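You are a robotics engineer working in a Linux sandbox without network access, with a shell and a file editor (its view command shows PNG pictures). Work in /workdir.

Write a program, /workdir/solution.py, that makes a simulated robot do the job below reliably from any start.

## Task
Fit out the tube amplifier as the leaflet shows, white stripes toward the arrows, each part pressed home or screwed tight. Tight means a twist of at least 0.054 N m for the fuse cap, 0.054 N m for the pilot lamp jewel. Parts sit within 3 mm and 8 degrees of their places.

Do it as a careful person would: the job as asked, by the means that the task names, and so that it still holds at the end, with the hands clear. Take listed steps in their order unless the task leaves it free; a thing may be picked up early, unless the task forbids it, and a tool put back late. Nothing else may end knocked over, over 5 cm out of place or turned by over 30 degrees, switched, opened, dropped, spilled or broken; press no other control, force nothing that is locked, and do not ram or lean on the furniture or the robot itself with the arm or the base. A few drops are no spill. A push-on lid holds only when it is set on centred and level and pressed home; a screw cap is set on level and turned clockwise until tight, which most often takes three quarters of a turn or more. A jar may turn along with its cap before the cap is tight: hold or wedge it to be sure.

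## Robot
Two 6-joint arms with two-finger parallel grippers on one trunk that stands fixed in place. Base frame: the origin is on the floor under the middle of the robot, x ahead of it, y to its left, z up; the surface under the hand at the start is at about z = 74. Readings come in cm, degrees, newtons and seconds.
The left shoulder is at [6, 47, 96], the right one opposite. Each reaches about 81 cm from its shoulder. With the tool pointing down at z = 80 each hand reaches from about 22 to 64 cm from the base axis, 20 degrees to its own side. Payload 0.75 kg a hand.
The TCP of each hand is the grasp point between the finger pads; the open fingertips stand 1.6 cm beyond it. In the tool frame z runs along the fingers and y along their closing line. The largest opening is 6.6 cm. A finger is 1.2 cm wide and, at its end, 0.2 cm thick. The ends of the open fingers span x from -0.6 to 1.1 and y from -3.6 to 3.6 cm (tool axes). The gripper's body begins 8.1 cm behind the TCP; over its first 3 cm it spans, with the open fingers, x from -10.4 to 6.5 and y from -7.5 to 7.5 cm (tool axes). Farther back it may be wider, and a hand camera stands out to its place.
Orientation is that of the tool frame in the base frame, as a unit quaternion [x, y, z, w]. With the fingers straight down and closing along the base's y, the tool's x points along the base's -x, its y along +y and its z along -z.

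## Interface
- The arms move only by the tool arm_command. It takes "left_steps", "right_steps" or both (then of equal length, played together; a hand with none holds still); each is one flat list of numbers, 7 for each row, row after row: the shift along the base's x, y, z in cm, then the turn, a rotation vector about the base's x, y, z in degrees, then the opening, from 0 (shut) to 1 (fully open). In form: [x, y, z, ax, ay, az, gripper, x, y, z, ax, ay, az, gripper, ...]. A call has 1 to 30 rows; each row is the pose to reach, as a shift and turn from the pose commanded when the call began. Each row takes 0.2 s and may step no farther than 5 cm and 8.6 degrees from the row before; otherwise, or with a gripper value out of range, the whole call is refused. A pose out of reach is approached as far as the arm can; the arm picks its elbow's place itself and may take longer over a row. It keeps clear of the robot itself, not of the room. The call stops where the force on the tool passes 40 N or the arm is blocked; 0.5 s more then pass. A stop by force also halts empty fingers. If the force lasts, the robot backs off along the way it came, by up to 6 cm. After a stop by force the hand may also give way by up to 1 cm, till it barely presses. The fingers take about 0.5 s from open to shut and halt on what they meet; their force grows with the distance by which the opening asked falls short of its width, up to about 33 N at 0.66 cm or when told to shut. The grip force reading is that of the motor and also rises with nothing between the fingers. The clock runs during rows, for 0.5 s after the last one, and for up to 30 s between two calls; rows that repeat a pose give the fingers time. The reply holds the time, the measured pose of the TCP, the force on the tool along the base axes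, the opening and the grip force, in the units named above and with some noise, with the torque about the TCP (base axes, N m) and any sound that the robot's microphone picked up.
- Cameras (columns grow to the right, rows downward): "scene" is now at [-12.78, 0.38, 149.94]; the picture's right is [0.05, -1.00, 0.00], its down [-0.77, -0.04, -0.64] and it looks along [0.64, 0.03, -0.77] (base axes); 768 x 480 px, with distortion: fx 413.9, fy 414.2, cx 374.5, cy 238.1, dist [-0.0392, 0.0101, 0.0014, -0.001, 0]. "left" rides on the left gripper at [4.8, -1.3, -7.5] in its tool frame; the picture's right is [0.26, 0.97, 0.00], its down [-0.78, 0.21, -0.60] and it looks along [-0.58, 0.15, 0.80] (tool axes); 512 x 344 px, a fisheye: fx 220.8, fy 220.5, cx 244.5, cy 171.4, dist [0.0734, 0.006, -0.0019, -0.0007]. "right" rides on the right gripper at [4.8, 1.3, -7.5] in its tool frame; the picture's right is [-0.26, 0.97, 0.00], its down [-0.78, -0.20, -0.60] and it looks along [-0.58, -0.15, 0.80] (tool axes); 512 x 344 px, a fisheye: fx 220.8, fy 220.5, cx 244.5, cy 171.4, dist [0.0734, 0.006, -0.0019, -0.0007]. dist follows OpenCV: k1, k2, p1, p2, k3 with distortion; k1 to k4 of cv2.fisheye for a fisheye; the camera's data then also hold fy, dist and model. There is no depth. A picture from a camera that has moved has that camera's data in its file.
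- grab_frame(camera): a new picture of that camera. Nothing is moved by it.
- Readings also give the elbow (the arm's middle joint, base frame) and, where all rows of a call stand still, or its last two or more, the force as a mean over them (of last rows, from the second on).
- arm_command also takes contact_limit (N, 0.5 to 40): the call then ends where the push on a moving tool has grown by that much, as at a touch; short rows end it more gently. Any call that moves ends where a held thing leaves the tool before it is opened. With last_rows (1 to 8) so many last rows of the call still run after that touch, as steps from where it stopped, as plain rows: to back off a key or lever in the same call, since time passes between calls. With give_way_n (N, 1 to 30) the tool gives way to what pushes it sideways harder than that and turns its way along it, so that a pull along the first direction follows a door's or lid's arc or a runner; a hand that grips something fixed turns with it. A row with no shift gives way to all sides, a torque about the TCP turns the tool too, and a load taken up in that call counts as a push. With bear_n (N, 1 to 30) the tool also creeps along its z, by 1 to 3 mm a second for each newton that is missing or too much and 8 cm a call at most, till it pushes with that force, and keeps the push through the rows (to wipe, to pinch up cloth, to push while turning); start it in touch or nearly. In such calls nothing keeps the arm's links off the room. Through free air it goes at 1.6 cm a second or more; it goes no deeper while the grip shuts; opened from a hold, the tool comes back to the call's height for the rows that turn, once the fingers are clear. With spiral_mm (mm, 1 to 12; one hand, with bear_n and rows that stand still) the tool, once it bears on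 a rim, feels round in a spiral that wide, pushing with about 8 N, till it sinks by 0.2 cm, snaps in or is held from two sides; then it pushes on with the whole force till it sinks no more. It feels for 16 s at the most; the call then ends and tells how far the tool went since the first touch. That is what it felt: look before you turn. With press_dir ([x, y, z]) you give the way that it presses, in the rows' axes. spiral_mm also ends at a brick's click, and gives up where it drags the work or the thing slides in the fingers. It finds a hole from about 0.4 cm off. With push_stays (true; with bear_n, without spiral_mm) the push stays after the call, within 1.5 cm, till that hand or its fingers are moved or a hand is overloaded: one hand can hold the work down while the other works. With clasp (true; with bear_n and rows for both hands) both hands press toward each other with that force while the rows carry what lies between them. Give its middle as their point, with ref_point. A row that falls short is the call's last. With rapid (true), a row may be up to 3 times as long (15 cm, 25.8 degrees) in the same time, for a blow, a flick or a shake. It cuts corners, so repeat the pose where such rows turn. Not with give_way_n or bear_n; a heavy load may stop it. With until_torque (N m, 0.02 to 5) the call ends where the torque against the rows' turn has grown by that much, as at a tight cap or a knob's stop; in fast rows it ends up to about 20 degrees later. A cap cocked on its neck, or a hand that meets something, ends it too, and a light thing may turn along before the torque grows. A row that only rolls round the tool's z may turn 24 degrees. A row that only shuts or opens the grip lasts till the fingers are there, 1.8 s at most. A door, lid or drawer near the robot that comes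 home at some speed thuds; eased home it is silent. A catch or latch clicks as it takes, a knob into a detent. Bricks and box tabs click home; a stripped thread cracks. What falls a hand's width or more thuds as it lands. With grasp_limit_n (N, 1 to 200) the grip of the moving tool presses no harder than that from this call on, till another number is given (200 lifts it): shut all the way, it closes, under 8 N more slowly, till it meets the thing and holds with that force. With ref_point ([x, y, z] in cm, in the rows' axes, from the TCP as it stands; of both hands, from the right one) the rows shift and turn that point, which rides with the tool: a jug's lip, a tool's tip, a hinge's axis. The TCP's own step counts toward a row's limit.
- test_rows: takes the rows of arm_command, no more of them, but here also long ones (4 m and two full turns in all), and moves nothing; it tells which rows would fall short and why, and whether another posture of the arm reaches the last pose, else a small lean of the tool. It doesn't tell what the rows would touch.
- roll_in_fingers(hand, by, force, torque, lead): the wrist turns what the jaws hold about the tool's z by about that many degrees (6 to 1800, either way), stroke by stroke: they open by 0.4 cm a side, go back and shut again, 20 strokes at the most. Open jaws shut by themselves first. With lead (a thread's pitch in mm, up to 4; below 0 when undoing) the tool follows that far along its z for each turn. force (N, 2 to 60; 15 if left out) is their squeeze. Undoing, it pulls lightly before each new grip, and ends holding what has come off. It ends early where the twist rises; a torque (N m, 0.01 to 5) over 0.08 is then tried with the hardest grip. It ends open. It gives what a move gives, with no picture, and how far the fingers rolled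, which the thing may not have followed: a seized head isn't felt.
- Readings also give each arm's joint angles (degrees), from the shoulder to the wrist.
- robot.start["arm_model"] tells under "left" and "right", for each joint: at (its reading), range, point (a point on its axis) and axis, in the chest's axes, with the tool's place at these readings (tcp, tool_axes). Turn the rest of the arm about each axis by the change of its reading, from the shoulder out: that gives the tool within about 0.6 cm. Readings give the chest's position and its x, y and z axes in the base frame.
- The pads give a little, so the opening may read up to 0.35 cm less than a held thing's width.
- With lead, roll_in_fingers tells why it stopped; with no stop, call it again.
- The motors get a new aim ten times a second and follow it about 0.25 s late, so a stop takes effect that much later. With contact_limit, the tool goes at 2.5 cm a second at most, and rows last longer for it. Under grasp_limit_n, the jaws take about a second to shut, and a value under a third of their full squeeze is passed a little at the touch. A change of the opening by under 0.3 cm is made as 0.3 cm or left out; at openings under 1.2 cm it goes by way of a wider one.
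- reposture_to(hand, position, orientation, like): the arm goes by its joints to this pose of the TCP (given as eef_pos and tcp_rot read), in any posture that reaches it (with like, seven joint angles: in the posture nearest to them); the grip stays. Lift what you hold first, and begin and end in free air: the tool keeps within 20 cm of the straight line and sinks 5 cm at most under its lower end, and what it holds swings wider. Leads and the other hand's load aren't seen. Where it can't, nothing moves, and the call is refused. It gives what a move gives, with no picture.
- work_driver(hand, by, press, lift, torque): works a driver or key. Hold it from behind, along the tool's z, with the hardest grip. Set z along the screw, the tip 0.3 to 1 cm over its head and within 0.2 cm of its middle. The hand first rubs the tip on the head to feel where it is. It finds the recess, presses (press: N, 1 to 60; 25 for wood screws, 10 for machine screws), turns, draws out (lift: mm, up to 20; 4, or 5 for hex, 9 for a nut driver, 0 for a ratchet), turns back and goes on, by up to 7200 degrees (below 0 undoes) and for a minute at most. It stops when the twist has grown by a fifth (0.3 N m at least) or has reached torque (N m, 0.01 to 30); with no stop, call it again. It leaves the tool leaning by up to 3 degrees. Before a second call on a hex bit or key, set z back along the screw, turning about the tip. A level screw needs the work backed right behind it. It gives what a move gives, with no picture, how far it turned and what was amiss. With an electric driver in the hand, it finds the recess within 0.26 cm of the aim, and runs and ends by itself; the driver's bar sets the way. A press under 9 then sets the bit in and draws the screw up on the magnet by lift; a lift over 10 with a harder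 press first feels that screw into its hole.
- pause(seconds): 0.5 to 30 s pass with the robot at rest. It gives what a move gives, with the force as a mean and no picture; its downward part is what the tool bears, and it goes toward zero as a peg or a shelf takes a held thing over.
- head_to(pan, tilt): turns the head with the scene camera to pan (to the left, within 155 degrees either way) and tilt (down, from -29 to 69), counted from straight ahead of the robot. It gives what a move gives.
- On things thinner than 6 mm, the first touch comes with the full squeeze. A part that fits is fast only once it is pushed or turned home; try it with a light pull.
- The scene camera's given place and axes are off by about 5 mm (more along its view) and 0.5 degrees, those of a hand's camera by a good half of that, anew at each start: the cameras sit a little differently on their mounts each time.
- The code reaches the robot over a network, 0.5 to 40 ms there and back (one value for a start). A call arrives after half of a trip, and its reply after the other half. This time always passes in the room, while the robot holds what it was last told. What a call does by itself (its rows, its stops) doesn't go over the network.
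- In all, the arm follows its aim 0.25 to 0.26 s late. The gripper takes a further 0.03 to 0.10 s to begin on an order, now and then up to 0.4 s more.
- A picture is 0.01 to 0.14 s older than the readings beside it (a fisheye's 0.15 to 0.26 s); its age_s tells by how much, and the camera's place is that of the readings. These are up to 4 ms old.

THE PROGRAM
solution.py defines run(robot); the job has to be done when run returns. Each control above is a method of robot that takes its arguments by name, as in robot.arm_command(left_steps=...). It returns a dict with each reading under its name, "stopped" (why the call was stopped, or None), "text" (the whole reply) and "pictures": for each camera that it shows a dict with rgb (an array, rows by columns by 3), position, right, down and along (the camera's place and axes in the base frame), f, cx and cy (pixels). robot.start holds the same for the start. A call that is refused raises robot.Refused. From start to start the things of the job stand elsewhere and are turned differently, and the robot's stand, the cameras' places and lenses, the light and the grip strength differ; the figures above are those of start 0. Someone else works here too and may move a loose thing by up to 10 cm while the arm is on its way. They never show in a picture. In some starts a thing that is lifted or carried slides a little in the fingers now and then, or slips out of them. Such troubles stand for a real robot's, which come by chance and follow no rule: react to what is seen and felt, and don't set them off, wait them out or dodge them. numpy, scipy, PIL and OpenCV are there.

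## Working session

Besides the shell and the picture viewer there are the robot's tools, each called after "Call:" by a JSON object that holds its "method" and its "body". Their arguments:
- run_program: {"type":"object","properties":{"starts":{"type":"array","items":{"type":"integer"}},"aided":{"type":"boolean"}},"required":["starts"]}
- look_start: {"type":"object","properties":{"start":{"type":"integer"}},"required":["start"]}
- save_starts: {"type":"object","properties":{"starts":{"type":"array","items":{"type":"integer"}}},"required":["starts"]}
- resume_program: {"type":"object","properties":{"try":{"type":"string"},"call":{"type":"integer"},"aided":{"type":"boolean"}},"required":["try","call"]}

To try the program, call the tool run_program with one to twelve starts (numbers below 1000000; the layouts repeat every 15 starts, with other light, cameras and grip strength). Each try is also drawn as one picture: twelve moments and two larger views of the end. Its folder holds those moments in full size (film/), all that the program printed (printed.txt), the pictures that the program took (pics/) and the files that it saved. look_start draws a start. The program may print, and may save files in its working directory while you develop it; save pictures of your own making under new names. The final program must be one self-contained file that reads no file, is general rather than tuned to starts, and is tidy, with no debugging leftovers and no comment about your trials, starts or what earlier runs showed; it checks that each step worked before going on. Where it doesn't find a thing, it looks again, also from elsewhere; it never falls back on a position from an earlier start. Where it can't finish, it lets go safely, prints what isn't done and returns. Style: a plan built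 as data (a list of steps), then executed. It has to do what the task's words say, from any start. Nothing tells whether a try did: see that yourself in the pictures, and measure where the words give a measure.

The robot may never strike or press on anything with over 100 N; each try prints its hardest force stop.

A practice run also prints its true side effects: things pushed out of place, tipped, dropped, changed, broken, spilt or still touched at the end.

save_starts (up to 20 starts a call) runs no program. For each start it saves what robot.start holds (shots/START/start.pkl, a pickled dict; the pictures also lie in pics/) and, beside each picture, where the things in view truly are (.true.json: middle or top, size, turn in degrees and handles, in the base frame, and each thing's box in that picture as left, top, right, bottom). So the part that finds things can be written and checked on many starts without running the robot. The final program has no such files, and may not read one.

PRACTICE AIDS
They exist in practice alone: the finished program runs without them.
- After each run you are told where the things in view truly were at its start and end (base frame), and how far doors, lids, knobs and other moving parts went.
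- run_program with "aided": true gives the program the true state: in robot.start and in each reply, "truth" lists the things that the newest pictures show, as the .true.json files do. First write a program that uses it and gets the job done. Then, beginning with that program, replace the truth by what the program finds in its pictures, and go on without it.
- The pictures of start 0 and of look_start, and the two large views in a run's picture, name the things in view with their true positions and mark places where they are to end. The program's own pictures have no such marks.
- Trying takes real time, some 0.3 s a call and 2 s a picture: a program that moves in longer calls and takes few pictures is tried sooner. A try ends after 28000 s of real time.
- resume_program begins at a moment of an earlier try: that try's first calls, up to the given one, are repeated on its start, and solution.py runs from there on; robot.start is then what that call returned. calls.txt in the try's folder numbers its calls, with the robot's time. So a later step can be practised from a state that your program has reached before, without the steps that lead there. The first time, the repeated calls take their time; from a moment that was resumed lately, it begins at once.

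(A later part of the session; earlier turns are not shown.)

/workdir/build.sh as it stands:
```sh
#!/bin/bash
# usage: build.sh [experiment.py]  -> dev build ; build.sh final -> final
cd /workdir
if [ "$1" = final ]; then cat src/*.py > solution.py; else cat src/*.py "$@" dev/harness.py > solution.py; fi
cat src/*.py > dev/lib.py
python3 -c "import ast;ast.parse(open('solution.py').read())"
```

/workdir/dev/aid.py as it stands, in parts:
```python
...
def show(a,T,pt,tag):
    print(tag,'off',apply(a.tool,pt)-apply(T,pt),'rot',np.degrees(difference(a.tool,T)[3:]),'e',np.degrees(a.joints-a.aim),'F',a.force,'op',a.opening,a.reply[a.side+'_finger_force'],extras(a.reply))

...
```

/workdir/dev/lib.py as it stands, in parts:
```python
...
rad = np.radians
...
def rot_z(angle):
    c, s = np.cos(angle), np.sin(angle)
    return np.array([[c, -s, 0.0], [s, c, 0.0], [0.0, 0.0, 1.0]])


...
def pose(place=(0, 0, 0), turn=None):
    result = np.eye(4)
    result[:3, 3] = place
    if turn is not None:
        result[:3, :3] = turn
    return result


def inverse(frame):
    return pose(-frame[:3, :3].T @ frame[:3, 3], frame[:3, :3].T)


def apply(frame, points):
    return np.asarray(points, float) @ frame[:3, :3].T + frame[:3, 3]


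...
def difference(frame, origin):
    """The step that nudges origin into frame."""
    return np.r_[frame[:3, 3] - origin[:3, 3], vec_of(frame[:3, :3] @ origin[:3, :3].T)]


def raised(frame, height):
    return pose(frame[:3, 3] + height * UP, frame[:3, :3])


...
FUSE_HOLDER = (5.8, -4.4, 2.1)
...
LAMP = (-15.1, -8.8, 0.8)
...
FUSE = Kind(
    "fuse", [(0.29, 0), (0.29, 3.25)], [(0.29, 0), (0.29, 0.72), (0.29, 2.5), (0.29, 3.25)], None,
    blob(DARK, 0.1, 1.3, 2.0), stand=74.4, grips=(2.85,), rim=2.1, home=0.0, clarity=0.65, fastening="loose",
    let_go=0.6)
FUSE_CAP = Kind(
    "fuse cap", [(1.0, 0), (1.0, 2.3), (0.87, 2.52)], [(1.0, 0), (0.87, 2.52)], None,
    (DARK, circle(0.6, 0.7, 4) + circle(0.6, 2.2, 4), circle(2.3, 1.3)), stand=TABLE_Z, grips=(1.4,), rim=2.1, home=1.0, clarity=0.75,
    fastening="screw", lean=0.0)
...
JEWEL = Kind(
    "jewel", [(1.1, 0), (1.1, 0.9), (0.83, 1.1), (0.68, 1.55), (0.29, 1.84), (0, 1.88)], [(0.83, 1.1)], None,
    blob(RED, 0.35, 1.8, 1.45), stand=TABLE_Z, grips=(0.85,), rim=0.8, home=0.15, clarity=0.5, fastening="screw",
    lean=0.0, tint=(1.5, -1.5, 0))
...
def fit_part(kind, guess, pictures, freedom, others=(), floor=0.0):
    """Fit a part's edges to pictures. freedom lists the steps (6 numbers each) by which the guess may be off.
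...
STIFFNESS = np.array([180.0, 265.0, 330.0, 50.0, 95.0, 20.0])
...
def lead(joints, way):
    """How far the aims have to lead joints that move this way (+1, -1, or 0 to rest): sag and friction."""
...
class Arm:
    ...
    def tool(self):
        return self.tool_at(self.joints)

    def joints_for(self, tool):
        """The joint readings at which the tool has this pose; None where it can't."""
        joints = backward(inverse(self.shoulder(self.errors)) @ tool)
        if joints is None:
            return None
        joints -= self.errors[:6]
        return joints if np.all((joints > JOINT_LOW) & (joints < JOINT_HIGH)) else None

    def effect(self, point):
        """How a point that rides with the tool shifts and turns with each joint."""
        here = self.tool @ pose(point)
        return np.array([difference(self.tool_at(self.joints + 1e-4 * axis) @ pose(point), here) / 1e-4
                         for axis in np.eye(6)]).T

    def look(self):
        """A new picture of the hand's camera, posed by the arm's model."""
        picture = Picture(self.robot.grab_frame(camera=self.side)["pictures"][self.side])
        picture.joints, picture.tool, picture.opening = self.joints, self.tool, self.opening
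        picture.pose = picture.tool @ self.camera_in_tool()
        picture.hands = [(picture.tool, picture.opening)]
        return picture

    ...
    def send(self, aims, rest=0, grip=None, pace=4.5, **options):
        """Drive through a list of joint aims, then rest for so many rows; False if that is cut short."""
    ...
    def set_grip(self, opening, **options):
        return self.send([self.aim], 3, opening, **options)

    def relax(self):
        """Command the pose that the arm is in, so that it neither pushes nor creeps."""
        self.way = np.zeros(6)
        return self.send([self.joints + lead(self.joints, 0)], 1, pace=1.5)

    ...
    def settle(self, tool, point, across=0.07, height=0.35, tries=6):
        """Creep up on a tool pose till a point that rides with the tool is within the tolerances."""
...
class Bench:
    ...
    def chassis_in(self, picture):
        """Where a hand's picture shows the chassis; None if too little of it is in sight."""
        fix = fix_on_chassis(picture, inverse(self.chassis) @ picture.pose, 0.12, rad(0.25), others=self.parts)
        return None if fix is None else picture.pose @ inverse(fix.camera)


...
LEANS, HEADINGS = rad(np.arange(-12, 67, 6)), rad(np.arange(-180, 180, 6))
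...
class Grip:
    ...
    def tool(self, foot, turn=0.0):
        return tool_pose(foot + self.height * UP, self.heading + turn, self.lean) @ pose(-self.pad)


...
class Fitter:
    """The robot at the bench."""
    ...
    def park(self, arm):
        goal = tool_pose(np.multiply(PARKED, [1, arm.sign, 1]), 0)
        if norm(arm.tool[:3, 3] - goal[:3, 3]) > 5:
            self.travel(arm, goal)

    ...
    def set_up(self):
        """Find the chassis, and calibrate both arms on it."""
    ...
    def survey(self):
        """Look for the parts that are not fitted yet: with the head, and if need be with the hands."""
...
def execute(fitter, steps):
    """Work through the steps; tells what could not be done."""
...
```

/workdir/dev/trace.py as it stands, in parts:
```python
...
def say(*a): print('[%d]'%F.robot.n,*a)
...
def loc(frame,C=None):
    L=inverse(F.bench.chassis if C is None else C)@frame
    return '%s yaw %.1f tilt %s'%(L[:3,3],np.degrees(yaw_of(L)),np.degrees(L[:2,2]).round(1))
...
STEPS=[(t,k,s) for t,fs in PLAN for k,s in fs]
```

```bash
cd /workdir && cat > dev/e15.py <<'E'
def stroke(arm,axis,angle,push=0,step=6,**opt):
    n=int(abs(angle)/rad(step))+1; A=pose(axis); T=arm.tool; aims=[]; before=arm.joints
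    for i in range(n):
        q=arm.joints_for(A@pose(turn=rot_z(angle*(i+1)/n))@inverse(A)@T)
        arm.way=np.clip((q-before)/rad(.03),-1,1); before=q
        aims.append(q+lead(q,arm.way)-0.01*push*arm.effect([0,0,1])[2]/STIFFNESS)
    ok=arm.send(aims,2,**opt); d=difference(arm.tool,T)
    return ok,np.degrees(d[5])
def rep(arm,tag,pad,seat):
    say(tag,'pad',apply(arm.tool,pad)-seat,'M',arm.reply[arm.side+'_moment'],'F',arm.force,'open %.2f'%arm.opening,'gf',arm.reply[arm.side+'_finger_force'],arm.reply['stopped'] or '')
def see(f,arm,kind,seat):
    p=arm.look(); C=f.bench.chassis_in(p); C=f.bench.chassis if C is None else C
    S=C@inverse(f.bench.chassis)@pose(seat)
    Fr,sc,_=fit_part(kind,raised(S,kind.home+.2),[p],np.diag([.03,.03,.3,rad(2),rad(2),0])[:5]); say('   see',loc(Fr,C),'%.2f'%sc)
def screw(f,arm):
    l=f.loads[arm]; kind=l.part.kind; seat=apply(f.bench.chassis,[*(FUSE_HOLDER if kind is FUSE_CAP else LAMP)[:2],0]); pad=l.grip.pad
    rep(arm,'start',pad,seat); see(f,arm,kind,seat)
    if kind is FUSE_CAP:
        T0=arm.tool
        for k in range(16):
            ok,d=stroke(arm,seat,rad(-50),push=4); rep(arm,'stroke %d %.1f'%(k,d),pad,seat)
            arm.relax(); arm.set_grip(l.grip.width+.8)
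            if k%2==0: see(f,arm,kind,seat)
            stroke(arm,seat,rad(50)); arm.settle(T0,pad,across=.1,height=.15,tries=3)
            arm.set_grip(0,grasp_limit_n=8); arm.set_grip(0)
    else:
        for j in range(5):
            for k in range(9):
                ok,d=stroke(arm,seat,rad(-20),push=4); rep(arm,'roll %d %d %.1f'%(j,k,d),pad,seat)
            arm.relax(); arm.set_grip(l.grip.width+.8); see(f,arm,kind,seat)
            stroke(arm,seat,rad(180)); arm.settle(raised(arm.tool,0),pad); 
            T=arm.tool.copy(); T[:2,3]+=(seat-apply(T,pad))[:2]; T[2,3]+=seat[2]+kind.home+.1+l.grip.height-apply(T,pad)[2]; arm.settle(T,pad,across=.1,height=.15)
            arm.set_grip(0,grasp_limit_n=200); arm.set_grip(0)
Fitter.screw=screw
_pm=plan_move
def plan_move(part,at_part,at_seat,seat):
    if part.kind.fastening=='screw':
        l,h=(30,18) if part.kind is FUSE_CAP else (0,78)
        m=np.full(at_seat.shape,np.inf); m[:,np.argmin(abs(LEANS-rad(l))),np.argmin(abs(HEADINGS-rad(h)))]=0; at_seat=m
    return _pm(part,at_part,at_seat,seat)
FUSE_CAP.grips=(1.8,)
def run(robot):
    f=Fitter(robot); f.set_up(); f.survey()
    print(execute(f,[s for s in STEPS if s[1] in (FUSE,FUSE_CAP,JEWEL)]))
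    for a in f.arms: f.park(a)
E
./build.sh dev/trace.py dev/e15.py
```

```text
(no output)
```

Call:
{"method": "run_program", "body": {"starts": [49,53], "aided": true}}

```text
start 49: the program ran to its end; ended at 1042 s after 734 calls; force stops 3, the hardest at 44 N; side effects: none; picture: runs/023_start49/film.png
truly, at the start (base frame, cm): amplifier chassis middle [49.8, -2.7, 80.1], turned -89.0 degrees; power tube middle [66.0, 39.0, 80.2], turned -87.0 degrees; power tube middle [64.2, 32.8, 80.2], turned -142.0 degrees; power tube middle [62.4, 26.7, 80.2], turned -107.0 degrees; power tube middle [60.3, 40.7, 80.2], turned -52.0 degrees; rectifier tube middle [59.6, -35.6, 81.0], turned -108.0 degrees; plug-in capacitor middle [58.8, -28.9, 79.2], turned -53.0 degrees; plug-in capacitor middle [60.3, -41.8, 79.2], turned -133.0 degrees; preamp tube middle [58.5, 34.5, 78.3], turned -127.0 degrees; tube shield middle [39.7, 23.9, 77.1], turned -105.0 degrees; control knob middle [29.2, -13.6, 75.0], turned -65.0 degrees; preamp tube middle [56.7, 28.4, 78.3], turned -67.0 degrees; tube shield middle [34.6, 15.3, 77.1], turned -114.0 degrees; control knob middle [38.7, -25.6, 75.0], turned -102.0 degrees; preamp tube middle [51.3, 30.0, 78.3], turned -97.0 degrees; tube shield middle [32.2, 26.9, 77.1], turned -117.0 degrees
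truly, at the end (base frame, cm): amplifier chassis middle [49.8, -2.7, 80.1], turned -89.0 degrees; power tube middle [66.0, 39.0, 80.2], turned -87.0 degrees; power tube middle [64.2, 32.8, 80.2], turned -142.0 degrees; power tube middle [62.4, 26.7, 80.2], turned -107.0 degrees; power tube middle [60.3, 40.7, 80.2], turned -52.0 degrees; rectifier tube middle [59.6, -35.6, 81.0], turned -109.0 degrees; plug-in capacitor middle [58.8, -28.9, 79.2], turned -54.0 degrees; plug-in capacitor middle [60.3, -41.8, 79.2], turned -134.0 degrees; preamp tube middle [58.5, 34.5, 78.3], turned -127.0 degrees; tube shield middle [39.7, 23.9, 77.1], turned -105.0 degrees; control knob middle [29.2, -13.6, 75.0], turned -65.0 degrees; preamp tube middle [56.7, 28.4, 78.3], turned -67.0 degrees; tube shield middle [34.6, 15.3, 77.1], turned -114.0 degrees; control knob middle [38.7, -25.6, 75.0], turned -102.0 degrees; preamp tube middle [51.3, 30.0, 78.3], turned -97.0 degrees; tube shield middle [32.2, 26.9, 77.1], turned -117.0 degrees
.59 -1.06  1.21] M [0.25, 0.1, -0.03] F [  4.6 -18.4  -7.8] open 0.00 gf 25.6 
[689] roll 3 3 -19.7 pad [-1.69 -0.64  1.88] M [0.26, 0.17, -0.05] F [  8.5 -10.9  -3.8] open 0.00 gf 25.6 
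[690] roll 3 4 -19.7 pad [-1.7  -0.21  2.55] M [0.16, 0.08, -0.04] F [ 10.9 -10.9  -3.9] open 0.00 gf 25.8 
[691] roll 3 5 -19.7 pad [-1.61  0.26  3.09] M [-0.09, -0.34, 0.04] F [-11.3   9.4   1.1] open 0.00 gf 25.9 
[692] roll 3 6 -19.7 pad [-1.28  0.73  3.64] M [-0.05, -0.27, 0.03] F [-9.3  7.6  0.6] open 0.00 gf 25.8 
[693] roll 3 7 -19.8 pad [-0.81  1.02  4.14] M [-0.05, -0.32, 0.06] F [-11.8   8.3   0.3] open 0.00 gf 26.0 
[694] roll 3 8 -19.9 pad [-0.25  1.07  4.73] M [-0.14, -0.07, 0.1] F [-10.1   6.6   1.4] open 0.00 gf 26.0 
[697]    see [-15.1   -8.86   0.69] yaw 89.1 tilt [ 0.5 -5.3] 0.70
   [702] stops so far: 1, the hardest at 40 N | stopped in row 3 (left hand): the force on the tool passed its limit at 40 N (the readings are from after the stop); the commanded pose is now the measured one
   [705] stops so far: 2, the hardest at 40 N | stopped in row 3 (left hand): the force on the tool passed its limit at 40 N (the readings are from after the stop); the commanded pose is now the measured one
[708] roll 4 0 -19.8 pad [-0.71 -1.16  3.39] M [0.26, 0.18, 0.1] F [  9.3 -13.1  -4.9] open 0.00 gf 25.8 
[709] roll 4 1 -19.7 pad [-0.94 -1.03  3.93] M [0.24, 0.04, 0.01] F [  8.5 -11.5  -4.6] open 0.00 gf 25.4 
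[710] roll 4 2 -19.6 pad [-1.16 -0.8   4.51] M [0.3, 0.17, 0.0] F [  9.5 -11.5  -3.2] open 0.00 gf 25.5 
[711] roll 4 3 -19.6 pad [-1.32 -0.55  5.07] M [-0.13, -0.29, -0.03] F [ 8.3 -8.8 -4.9] open 0.00 gf 25.3 
[712] roll 4 4 -20.0 pad [-1.42 -0.16  5.55] M [-0.07, -0.29, 0.05] F [-10.5   7.8   1.2] open 0.00 gf 25.2 
[713] roll 4 5 -20.1 pad [-1.29  0.27  6.  ] M [-0.03, -0.35, 0.12] F [-11.1   8.   -0.1] open 0.00 gf 25.1 
[714] roll 4 6 -19.9 pad [-0.91  0.62  6.35] M [-0.15, -0.04, 0.09] F [-11.8   8.5  -0.4] open 0.00 gf 24.5 
[715] roll 4 7 -20.0 pad [-0.39  0.78  6.78] M [-0.19, -0.19, 0.17] F [-14.8  11.   -0.2] open 0.00 gf 25.6 
[716] roll 4 8 -19.6 pad [0.2  0.71 7.28] M [-0.27, -0.2, 0.12] F [-17.6  13.   -2. ] open 0.00 gf 25.1 
[719]    see [-15.09  -8.84   0.83] yaw 89.1 tilt [ 1.1 -3. ] 0.54
   [726] stops so far: 3, the hardest at 44 N | stopped in row 3 (left hand): the force on the tool passed its limit at 44 N (the readings are from after the stop); the commanded pose is now the measured one
[732]  END 
[]
real time 1041, cpu 21, calls 734

start 53: the program ran to its end; ended at 637 s after 407 calls; force stops 2, the hardest at 40 N; side effects: none; picture: runs/023_start53/film.png
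truly, at the start (base frame, cm): amplifier chassis middle [48.9, 0.3, 80.1], turned -88.0 degrees; power tube middle [70.0, 39.1, 80.2], turned -77.0 degrees; power tube middle [69.1, 32.8, 80.2], turned -132.0 degrees; power tube middle [68.3, 26.5, 80.2], turned -97.0 degrees; power tube middle [64.0, 39.9, 80.2], turned -42.0 degrees; rectifier tube middle [62.0, -31.6, 81.0], turned -88.0 degrees; plug-in capacitor middle [58.9, -25.6, 79.2], turned -33.0 degrees; plug-in capacitor middle [64.7, -37.2, 79.2], turned -113.0 degrees; preamp tube middle [63.2, 33.6, 78.3], turned -117.0 degrees; tube shield middle [43.3, 22.1, 77.1], turned -66.0 degrees; control knob middle [38.0, -23.3, 75.0], turned -96.0 degrees; preamp tube middle [62.4, 27.2, 78.3], turned -57.0 degrees; tube shield middle [40.4, 27.5, 77.1], turned -88.0 degrees; control knob middle [43.6, -22.8, 75.0], turned -122.0 degrees; preamp tube middle [56.8, 28.0, 78.3], turned -87.0 degrees; tube shield middle [31.9, 30.4, 77.1], turned -95.0 degrees
truly, at the end (base frame, cm): amplifier chassis middle [48.9, 0.3, 80.1], turned -88.0 degrees; power tube middle [70.0, 39.1, 80.2], turned -77.0 degrees; power tube middle [69.1, 32.8, 80.2], turned -132.0 degrees; power tube middle [68.3, 26.5, 80.2], turned -97.0 degrees; power tube middle [64.0, 39.9, 80.2], turned -42.0 degrees; rectifier tube middle [62.0, -31.6, 81.0], turned -89.0 degrees; plug-in capacitor middle [59.0, -25.5, 79.2], turned -34.0 degrees; plug-in capacitor middle [64.7, -37.2, 79.2], turned -114.0 degrees; preamp tube middle [63.2, 33.6, 78.3], turned -117.0 degrees; tube shield middle [43.3, 22.1, 77.1], turned -66.0 degrees; control knob middle [38.0, -23.3, 75.0], turned -96.0 degrees; preamp tube middle [62.4, 27.2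, 78.3], turned -57.0 degrees; tube shield middle [40.4, 27.5, 77.1], turned -88.0 degrees; control knob middle [43.6, -22.8, 75.0], turned -122.0 degrees; preamp tube middle [56.8, 28.0, 78.3], turned -87.0 degrees; tube shield middle [31.9, 30.4, 77.1], turned -95.0 degrees
8.8 pad [-0.13  0.04  0.95] M [0.31, 0.23, 0.36] F [ 9.4 -9.7 -2.9] open 2.34 gf 33.3 
[363] roll 3 1 -18.8 pad [-0.03  0.09  0.96] M [0.39, 0.26, 0.33] F [ 10.1 -11.4  -2. ] open 2.34 gf 32.7 
[364] roll 3 2 -18.4 pad [0.03 0.02 0.93] M [0.34, 0.27, 0.39] F [  9.9 -14.8  -2.8] open 2.34 gf 32.6 
[365] roll 3 3 -18.0 pad [ 0.12 -0.06  0.92] M [0.14, 0.33, 0.51] F [ 10.  -12.2  -2.7] open 2.34 gf 33.5 
[366] roll 3 4 -17.9 pad [ 0.1  -0.16  0.92] M [0.32, 0.22, 0.41] F [  9.3 -11.   -2.9] open 2.34 gf 33.3 
[367] roll 3 5 -18.4 pad [-0.05 -0.18  0.9 ] M [-0.28, -0.3, 0.33] F [-4.8  2.9 -1.1] open 2.34 gf 32.8 
[368] roll 3 6 -18.5 pad [-0.31 -0.01  0.89] M [-0.14, -0.31, 0.33] F [-13.9  11.9   3.9] open 2.34 gf 32.8 
[369] roll 3 7 -18.4 pad [-0.29  0.05  0.81] M [-0.24, -0.46, 0.37] F [-9.8  9.3  4. ] open 2.34 gf 32.6 
[370] roll 3 8 -18.3 pad [-0.23  0.12  0.74] M [-0.28, -0.25, 0.44] F [-9.8  9.   5.9] open 2.38 gf 33.1 
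[373]    see [-15.1   -8.81   0.09] yaw 87.1 tilt [-0.3 -1.4] 0.18
   [379] stops so far: 1, the hardest at 40 N | stopped in row 1 (left hand): the force on the tool passed its limit at 40 N (the readings are from after the stop); the commanded pose is now the measured one
[381] roll 4 0 -20.1 pad [-0.22 -0.08  1.21] M [0.35, 0.36, 0.09] F [ 11.3 -12.3  -7.9] open 2.03 gf 33.4 
[382] roll 4 1 -20.3 pad [-0.22 -0.08  1.2 ] M [0.35, 0.1, -0.02] F [  9.1 -10.7  -7.8] open 2.03 gf 32.8 
[383] roll 4 2 -20.0 pad [-0.23 -0.12  1.17] M [0.36, 0.12, 0.01] F [ 10.9 -11.9  -9.8] open 2.03 gf 32.9 
[384] roll 4 3 -20.2 pad [-0.24 -0.11  1.17] M [-0.17, -0.54, -0.04] F [ -3.5   2.7 -16.9] open 1.99 gf 33.4 
[385] roll 4 4 -20.1 pad [-0.22 -0.13  1.15] M [0.12, -0.51, 0.02] F [-8.1  6.9 -5.6] open 1.99 gf 32.7 
[386] roll 4 5 -19.9 pad [-0.2  -0.12  1.15] M [0.48, -0.8, 0.14] F [-10.5   9.4  -3. ] open 1.99 gf 33.5 
[387] roll 4 6 -20.2 pad [-0.26 -0.12  1.2 ] M [0.01, -0.3, 0.11] F [-7.8  7.2 -2.6] open 1.99 gf 33.5 
[388] roll 4 7 -19.8 pad [-0.28 -0.11  1.24] M [-0.28, -0.45, 0.04] F [-11.7  12.1  -2.7] open 2.03 gf 32.9 
[389] roll 4 8 -19.8 pad [-0.25 -0.08  1.32] M [0.16, -0.17, 0.02] F [  3.2  -4.5 -12.4] open 2.06 gf 33.0 
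[392]    see [-15.09  -8.87   0.62] yaw 87.1 tilt [ 0.4 -5.8] 0.72
   [397] stops so far: 2, the hardest at 40 N | stopped in row 3 (left hand): the force on the tool passed its limit at 40 N (the readings are from after the stop); the commanded pose is now the measured one
[405]  END 
[]
real time 685, cpu 13, calls 407
```

```bash
cd /workdir && grep -v "^   \[.*heard: xx" runs/023_start53/printed.txt | sed -n '/===== fuse cap/,/roll 3 1/p' | cut -c1-170
```

```text
[83] ===== fuse cap (5.8, -4.4) 
[83] choose right [ 38.72 -29.7   74.  ] cost 0.6 h 1.8 lean 30 head -108 turn 126 
[86]  locate 1 True 0.62 [ 38.8  -29.57] 
[88]  locate 1 True 0.63 [ 38.8 -29.6] 
[88]  locate 2 True 0.61 [ 38.8  -29.58] 
[90]  lower h -0.03 off [0.01 0.01] rot [0.  0.2 0.2] F [-8.2 -5.1  3.9]
[91]  took opening 1.99 of 2.00 pad off [ 0.05  0.04 -0.04]
[94]  view None fits 0.79 0.79 moved [-0.07 -0.03 -0.  ] marks 32 [-0.04  0.03  0.01] at [ 6.01 -4.49  5.03] yaw -147.1 tilt [-0.2  0.2] 
[96]  view None fits 0.77 0.77 moved [-0.05 -0.03 -0.01] marks 31 [-0.06  0.02 -0.01] at [ 5.81 -4.35  3.25] yaw -147.1 tilt [ 0.2 -0.1] 
[103]  lower h 0.41 off [0. 0.] rot [-0.5 -0.4 -0.2] F [-7.3 -9.7 11.7]
[103] start pad [-0.07  0.04  3.17] M [0.12, 0.02, 0.03] F [-7.3 -9.7 11.7] open 1.99 gf 33.5 
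[104]    see [ 5.83 -4.42  1.35] yaw 87.1 tilt [-1.4  0.9] 0.61
[105] stroke 0 -50.2 pad [-0.08  0.13  3.17] M [0.34, -0.1, 0.15] F [-10.5 -18.2   7.5] open 1.99 gf 32.9 
[108]    see [ 5.78 -4.43  1.34] yaw 87.1 tilt [0.5 0.3] 0.55
[113] stroke 1 -49.8 pad [-0.17  0.15  3.21] M [0.2, -0.1, 0.09] F [ -9.8 -16.4   5.6] open 2.03 gf 9.0 
[120] stroke 2 -49.9 pad [-0.14  0.14  3.32] M [0.16, -0.24, 0.21] F [-10.8 -16.9   5.8] open 2.03 gf 9.3 
[123]    see [ 5.78 -4.43  1.32] yaw 87.1 tilt [0.4 0.3] 0.59
[128] stroke 3 -49.8 pad [-0.18  0.15  3.19] M [0.19, -0.15, 0.17] F [ -9.7 -17.2   6.6] open 2.03 gf 8.9 
[135] stroke 4 -49.9 pad [-0.21  0.19  3.28] M [0.08, -0.05, 0.13] F [-5.  -9.7  6.5] open 2.03 gf 9.0 
[138]    see [ 5.79 -4.43  1.3 ] yaw 87.1 tilt [0.1 0.5] 0.60
[145] stroke 5 -49.7 pad [-0.15  0.15  2.94] M [0.13, -0.16, 0.17] F [-11.1 -18.1   6.3] open 2.06 gf 9.4 
[152] stroke 6 -49.9 pad [-0.33  0.27  3.07] M [0.15, -0.19, 0.14] F [ -9.2 -16.8   5.5] open 2.03 gf 8.8 
[155]    see [ 5.79 -4.42  1.26] yaw 87.1 tilt [0.4 0.7] 0.53
[160] stroke 7 -50.1 pad [-0.12  0.12  3.26] M [0.11, -0.24, 0.25] F [ -9.5 -17.1   6. ] open 2.06 gf 9.3 
[169] stroke 8 -50.0 pad [-0.26  0.19  3.34] M [0.09, -0.06, 0.17] F [-5.7 -9.1  6.9] open 2.06 gf 6.2 
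[172]    see [ 5.8  -4.43  1.24] yaw 87.1 tilt [-0.   0.4] 0.55
[179] stroke 9 -50.1 pad [0.03 0.04 3.23] M [0.15, -0.12, 0.17] F [ -9.7 -17.5   6.3] open 2.06 gf 6.4 
[186] stroke 10 -50.2 pad [-0.08  0.1   3.23] M [0.16, -0.19, 0.15] F [-10.7 -19.1   6.6] open 2.03 gf 9.0 
[189]    see [ 5.79 -4.42  1.22] yaw 87.1 tilt [0.3 0.1] 0.56
[194] stroke 11 -50.1 pad [-0.09  0.13  3.27] M [0.13, -0.19, 0.19] F [-10.5 -16.1   7. ] open 1.99 gf 8.9 
[201] stroke 12 -50.2 pad [-0.16  0.14  3.28] M [0.13, -0.15, 0.18] F [-10.9 -18.4   6. ] open 1.99 gf 8.4 
[204]    see [ 5.79 -4.42  1.19] yaw 87.1 tilt [0.3 0.3] 0.55
[211] stroke 13 -50.0 pad [-0.1   0.1   3.37] M [0.14, -0.22, 0.19] F [ -9.5 -17.4   4.9] open 1.99 gf 8.3 
[218] stroke 14 -49.7 pad [-0.13  0.13  3.31] M [0.13, -0.14, 0.27] F [-10.  -17.9   5.9] open 1.99 gf 8.9 
[221]    see [ 5.79 -4.43  1.16] yaw 87.1 tilt [0.3 0.6] 0.47
[228] stroke 15 -50.1 pad [-0.1   0.12  2.81] M [0.13, -0.16, 0.2] F [ -9.7 -18.3   5.1] open 2.03 gf 6.7 
[237]  END 
[237] ===== jewel (-15.1, -8.8) 
[239] choose left [31.01 42.55 74.  ] cost 1.8 h 0.8 lean 0 head -90 turn 168 
[241]  locate 1 True 0.92 [30.83 42.58] 
[243]  locate 1 True 0.74 [30.82 42.59] 
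[243]  locate 2 True 0.82 [30.82 42.59] 
[246]  lower h -0.08 off [-0.06 -0.03] rot [-0.2 -0.1 -0.1] F [-0.4  0.1  6.1]
[247]  took opening 2.06 of 2.20 pad off [-0.04  0.   -0.08]
[250]  view None fits 0.44 0.30 moved [-0.02 -0.02 -0.01] marks 5 [-0.04 -0.03  0.05] at [-15.22  -8.75   3.51] yaw -105.0 tilt [-0.1 -0.2] 
[252]  view None fits 0.43 0.52 moved [-0.02 -0.02 -0.  ] marks None [0. 0. 0.] at [-15.02  -8.85   2.03] yaw -104.9 tilt [0.1 0. ] 
[259]  lower h 0.95 off [ 0.07 -0.01] rot [ 0.2 -0.   0.1] F [-4.   2.8 14.7]
[261]  view 1.1 fits 0.39 0.51 moved [0. 0. 0.] marks None [0. 0. 0.] at [-15.17  -8.71   1.15] yaw -104.8 tilt [ 3.9 -0.9] 
[272]  lower h 0.87 off [-0.02 -0.1 ] rot [ 1.8  1.9 -0.2] F [-4.6  2.9 13.8]
[274]  view 1.02 fits 0.49 0.57 moved [ 0. -0. -0.] marks None [0. 0. 0.] at [-15.    -8.89   1.03] yaw -105.0 tilt [2. 2.] 
[280]  lower h 0.88 off [-0.02 -0.07] rot [-0.4 -1.  -0. ] F [ 0.2 -0.7 11.4]
[282]  view 1.03 fits 0.42 0.44 moved [-0.02 -0.03 -0.03] marks None [0. 0. 0.] at [-14.95  -8.92   1.03] yaw -104.9 tilt [-0.4 -0.7] 
[288]  lower h 0.91 off [ 0.13 -0.16] rot [-0.1 -0.5 -0.1] F [-7.3  8.9  8. ]
[290]  view 1.06 fits 0.48 0.50 moved [-0.02 -0.01 -0.07] marks None [0. 0. 0.] at [-14.96  -8.54   1.06] yaw -105.0 tilt [-0.3 -0.7] 
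[296]  lower h 0.87 off [ 0.2  -0.18] rot [ 0.3 -0.4 -0.3] F [-6.1  7.1 15.4]
[298]  view 1.02 fits 0.49 0.38 moved [-0.02  0.01 -0.12] marks None [0. 0. 0.] at [-14.91  -8.49   1.02] yaw -105.2 tilt [ 0.3 -0.4] 
[309]  lower h 0.31 off [-0.08 -0.07] rot [ 1.9  1.1 -0. ] F [-8.7  7.3 19.6]
[309] start pad [-0.17 -0.13  1.33] M [0.27, 0.46, 0.05] F [-8.7  7.3 19.6] open 2.03 gf 33.4 
[310]    see [-15.1   -8.8    0.36] yaw 87.1 tilt [ 0.2 -0.8] 0.23
[311] roll 0 0 -20.1 pad [-0.21 -0.13  1.35] M [-0.23, -0.25, 0.0] F [-9.   9.3  5.8] open 2.03 gf 32.6 
[312] roll 0 1 -20.0 pad [-0.22 -0.13  1.38] M [-0.3, -0.11, 0.06] F [-8.3  7.2  6.4] open 2.03 gf 33.2 
[313] roll 0 2 -20.1 pad [-0.24 -0.13  1.35] M [-0.36, -0.11, 0.05] F [-8.5  8.2  4.2] open 2.03 gf 32.9 
[314] roll 0 3 -20.2 pad [-0.24 -0.14  1.37] M [-0.35, -0.19, 0.05] F [-2.9  3.  -3. ] open 2.03 gf 32.7 
[315] roll 0 4 -20.0 pad [-0.24 -0.13  1.37] M [0.34, 0.3, 0.15] F [ 11.  -11.7  -2.7] open 2.03 gf 33.1 
[316] roll 0 5 -20.0 pad [-0.23 -0.14  1.36] M [0.29, 0.33, 0.1] F [ 13.6 -14.5  -3.2] open 2.03 gf 33.5 
[317] roll 0 6 -19.8 pad [-0.22 -0.13  1.29] M [0.23, 0.51, 0.04] F [ 14.1 -14.3  -2.4] open 1.96 gf 32.4 
[318] roll 0 7 -20.0 pad [-0.21 -0.11  1.29] M [0.31, 0.51, 0.05] F [ 11.5 -12.6  -2.5] open 1.96 gf 33.3 
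[319] roll 0 8 -19.9 pad [-0.21 -0.11  1.28] M [0.42, 0.52, 0.05] F [ 10.7 -13.6  -2.8] open 1.96 gf 34.0 
[322]    see [-15.1   -8.78   0.09] yaw 87.1 tilt [0.7 1.3] 0.26
[328] roll 1 0 -19.9 pad [-0.11 -0.01  1.09] M [-0.1, 0.02, 0.12] F [-2.6  1.4  7.3] open 1.96 gf 32.8 
[329] roll 1 1 -19.6 pad [-0.09 -0.03  1.1 ] M [0.0, 0.18, 0.18] F [-2.2  3.1  8.6] open 1.96 gf 33.1 
[330] roll 1 2 -19.8 pad [-0.1  -0.08  1.1 ] M [-0.11, -0.11, 0.05] F [-6.7  6.4 -0.9] open 1.96 gf 32.7 
[331] roll 1 3 -20.0 pad [-0.07 -0.13  1.12] M [0.13, 0.27, 0.1] F [  9.3 -10.8   1.3] open 1.96 gf 32.7 
[332] roll 1 4 -19.9 pad [-0.09 -0.19  1.12] M [0.06, 0.41, 0.16] F [ 9.6 -9.7 -1.3] open 1.96 gf 32.9 
[333] roll 1 5 -19.9 pad [-0.09 -0.21  1.09] M [0.24, 0.44, 0.09] F [ 13.1 -13.2   0.3] open 1.96 gf 33.1 
[334] roll 1 6 -20.0 pad [-0.14 -0.25  1.12] M [0.35, 0.42, 0.08] F [ 11.6 -12.3   1. ] open 1.96 gf 33.5 
[335] roll 1 7 -19.5 pad [-0.19 -0.25  1.09] M [0.27, 0.44, 0.18] F [ 10.8 -12.3   0.7] open 1.96 gf 33.1 
[336] roll 1 8 -19.6 pad [-0.25 -0.26  1.12] M [0.48, 0.46, 0.13] F [ 13.7 -14.3  -0.4] open 1.96 gf 33.2 
[339]    see [-15.1   -8.82   0.11] yaw 87.1 tilt [-0.1 -1.1] 0.20
[345] roll 2 0 -19.5 pad [-0.15  0.01  1.12] M [0.13, 0.06, 0.1] F [ 6.5 -6.9  0.7] open 1.96 gf 33.2 
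[346] roll 2 1 -19.6 pad [-0.11 -0.01  1.09] M [0.06, 0.25, 0.15] F [ 10.7 -12.    1.8] open 1.96 gf 32.6 
[347] roll 2 2 -19.7 pad [-0.06 -0.08  1.1 ] M [0.32, 0.24, 0.07] F [ 10.6 -12.3  -0.2] open 1.96 gf 33.0 
[348] roll 2 3 -19.6 pad [-0.07 -0.12  1.11] M [0.28, 0.22, 0.03] F [ 11.8 -13.4   0.4] open 1.96 gf 33.5 
[349] roll 2 4 -19.2 pad [-0.09 -0.16  1.12] M [0.23, 0.27, 0.17] F [ 11.2 -10.3  -0.4] open 1.96 gf 33.3 
[350] roll 2 5 -19.4 pad [-0.12 -0.2   1.12] M [0.43, 0.2, 0.13] F [  9.3 -10.8   0.4] open 1.96 gf 32.7 
[351] roll 2 6 -19.5 pad [-0.16 -0.22  1.11] M [-0.08, -0.2, 0.09] F [ 3.1 -4.   0.3] open 1.96 gf 32.7 
[352] roll 2 7 -19.7 pad [-0.2  -0.24  1.1 ] M [-0.09, -0.17, 0.11] F [0.2 0.8 0.8] open 1.96 gf 33.1 
[353] roll 2 8 -19.5 pad [-0.22 -0.25  1.12] M [-0.05, -0.38, 0.11] F [-5.5  4.5  2.9] open 1.96 gf 32.4 
[356]    see [-15.11  -8.78   0.26] yaw 87.1 tilt [-1.5  1. ] 0.20
[362] roll 3 0 -18.8 pad [-0.13  0.04  0.95] M [0.31, 0.23, 0.36] F [ 9.4 -9.7 -2.9] open 2.34 gf 33.3 
[363] roll 3 1 -18.8 pad [-0.03  0.09  0.96] M [0.39, 0.26, 0.33] F [ 10.1 -11.4  -2. ] open 2.34 gf 32.7 
```

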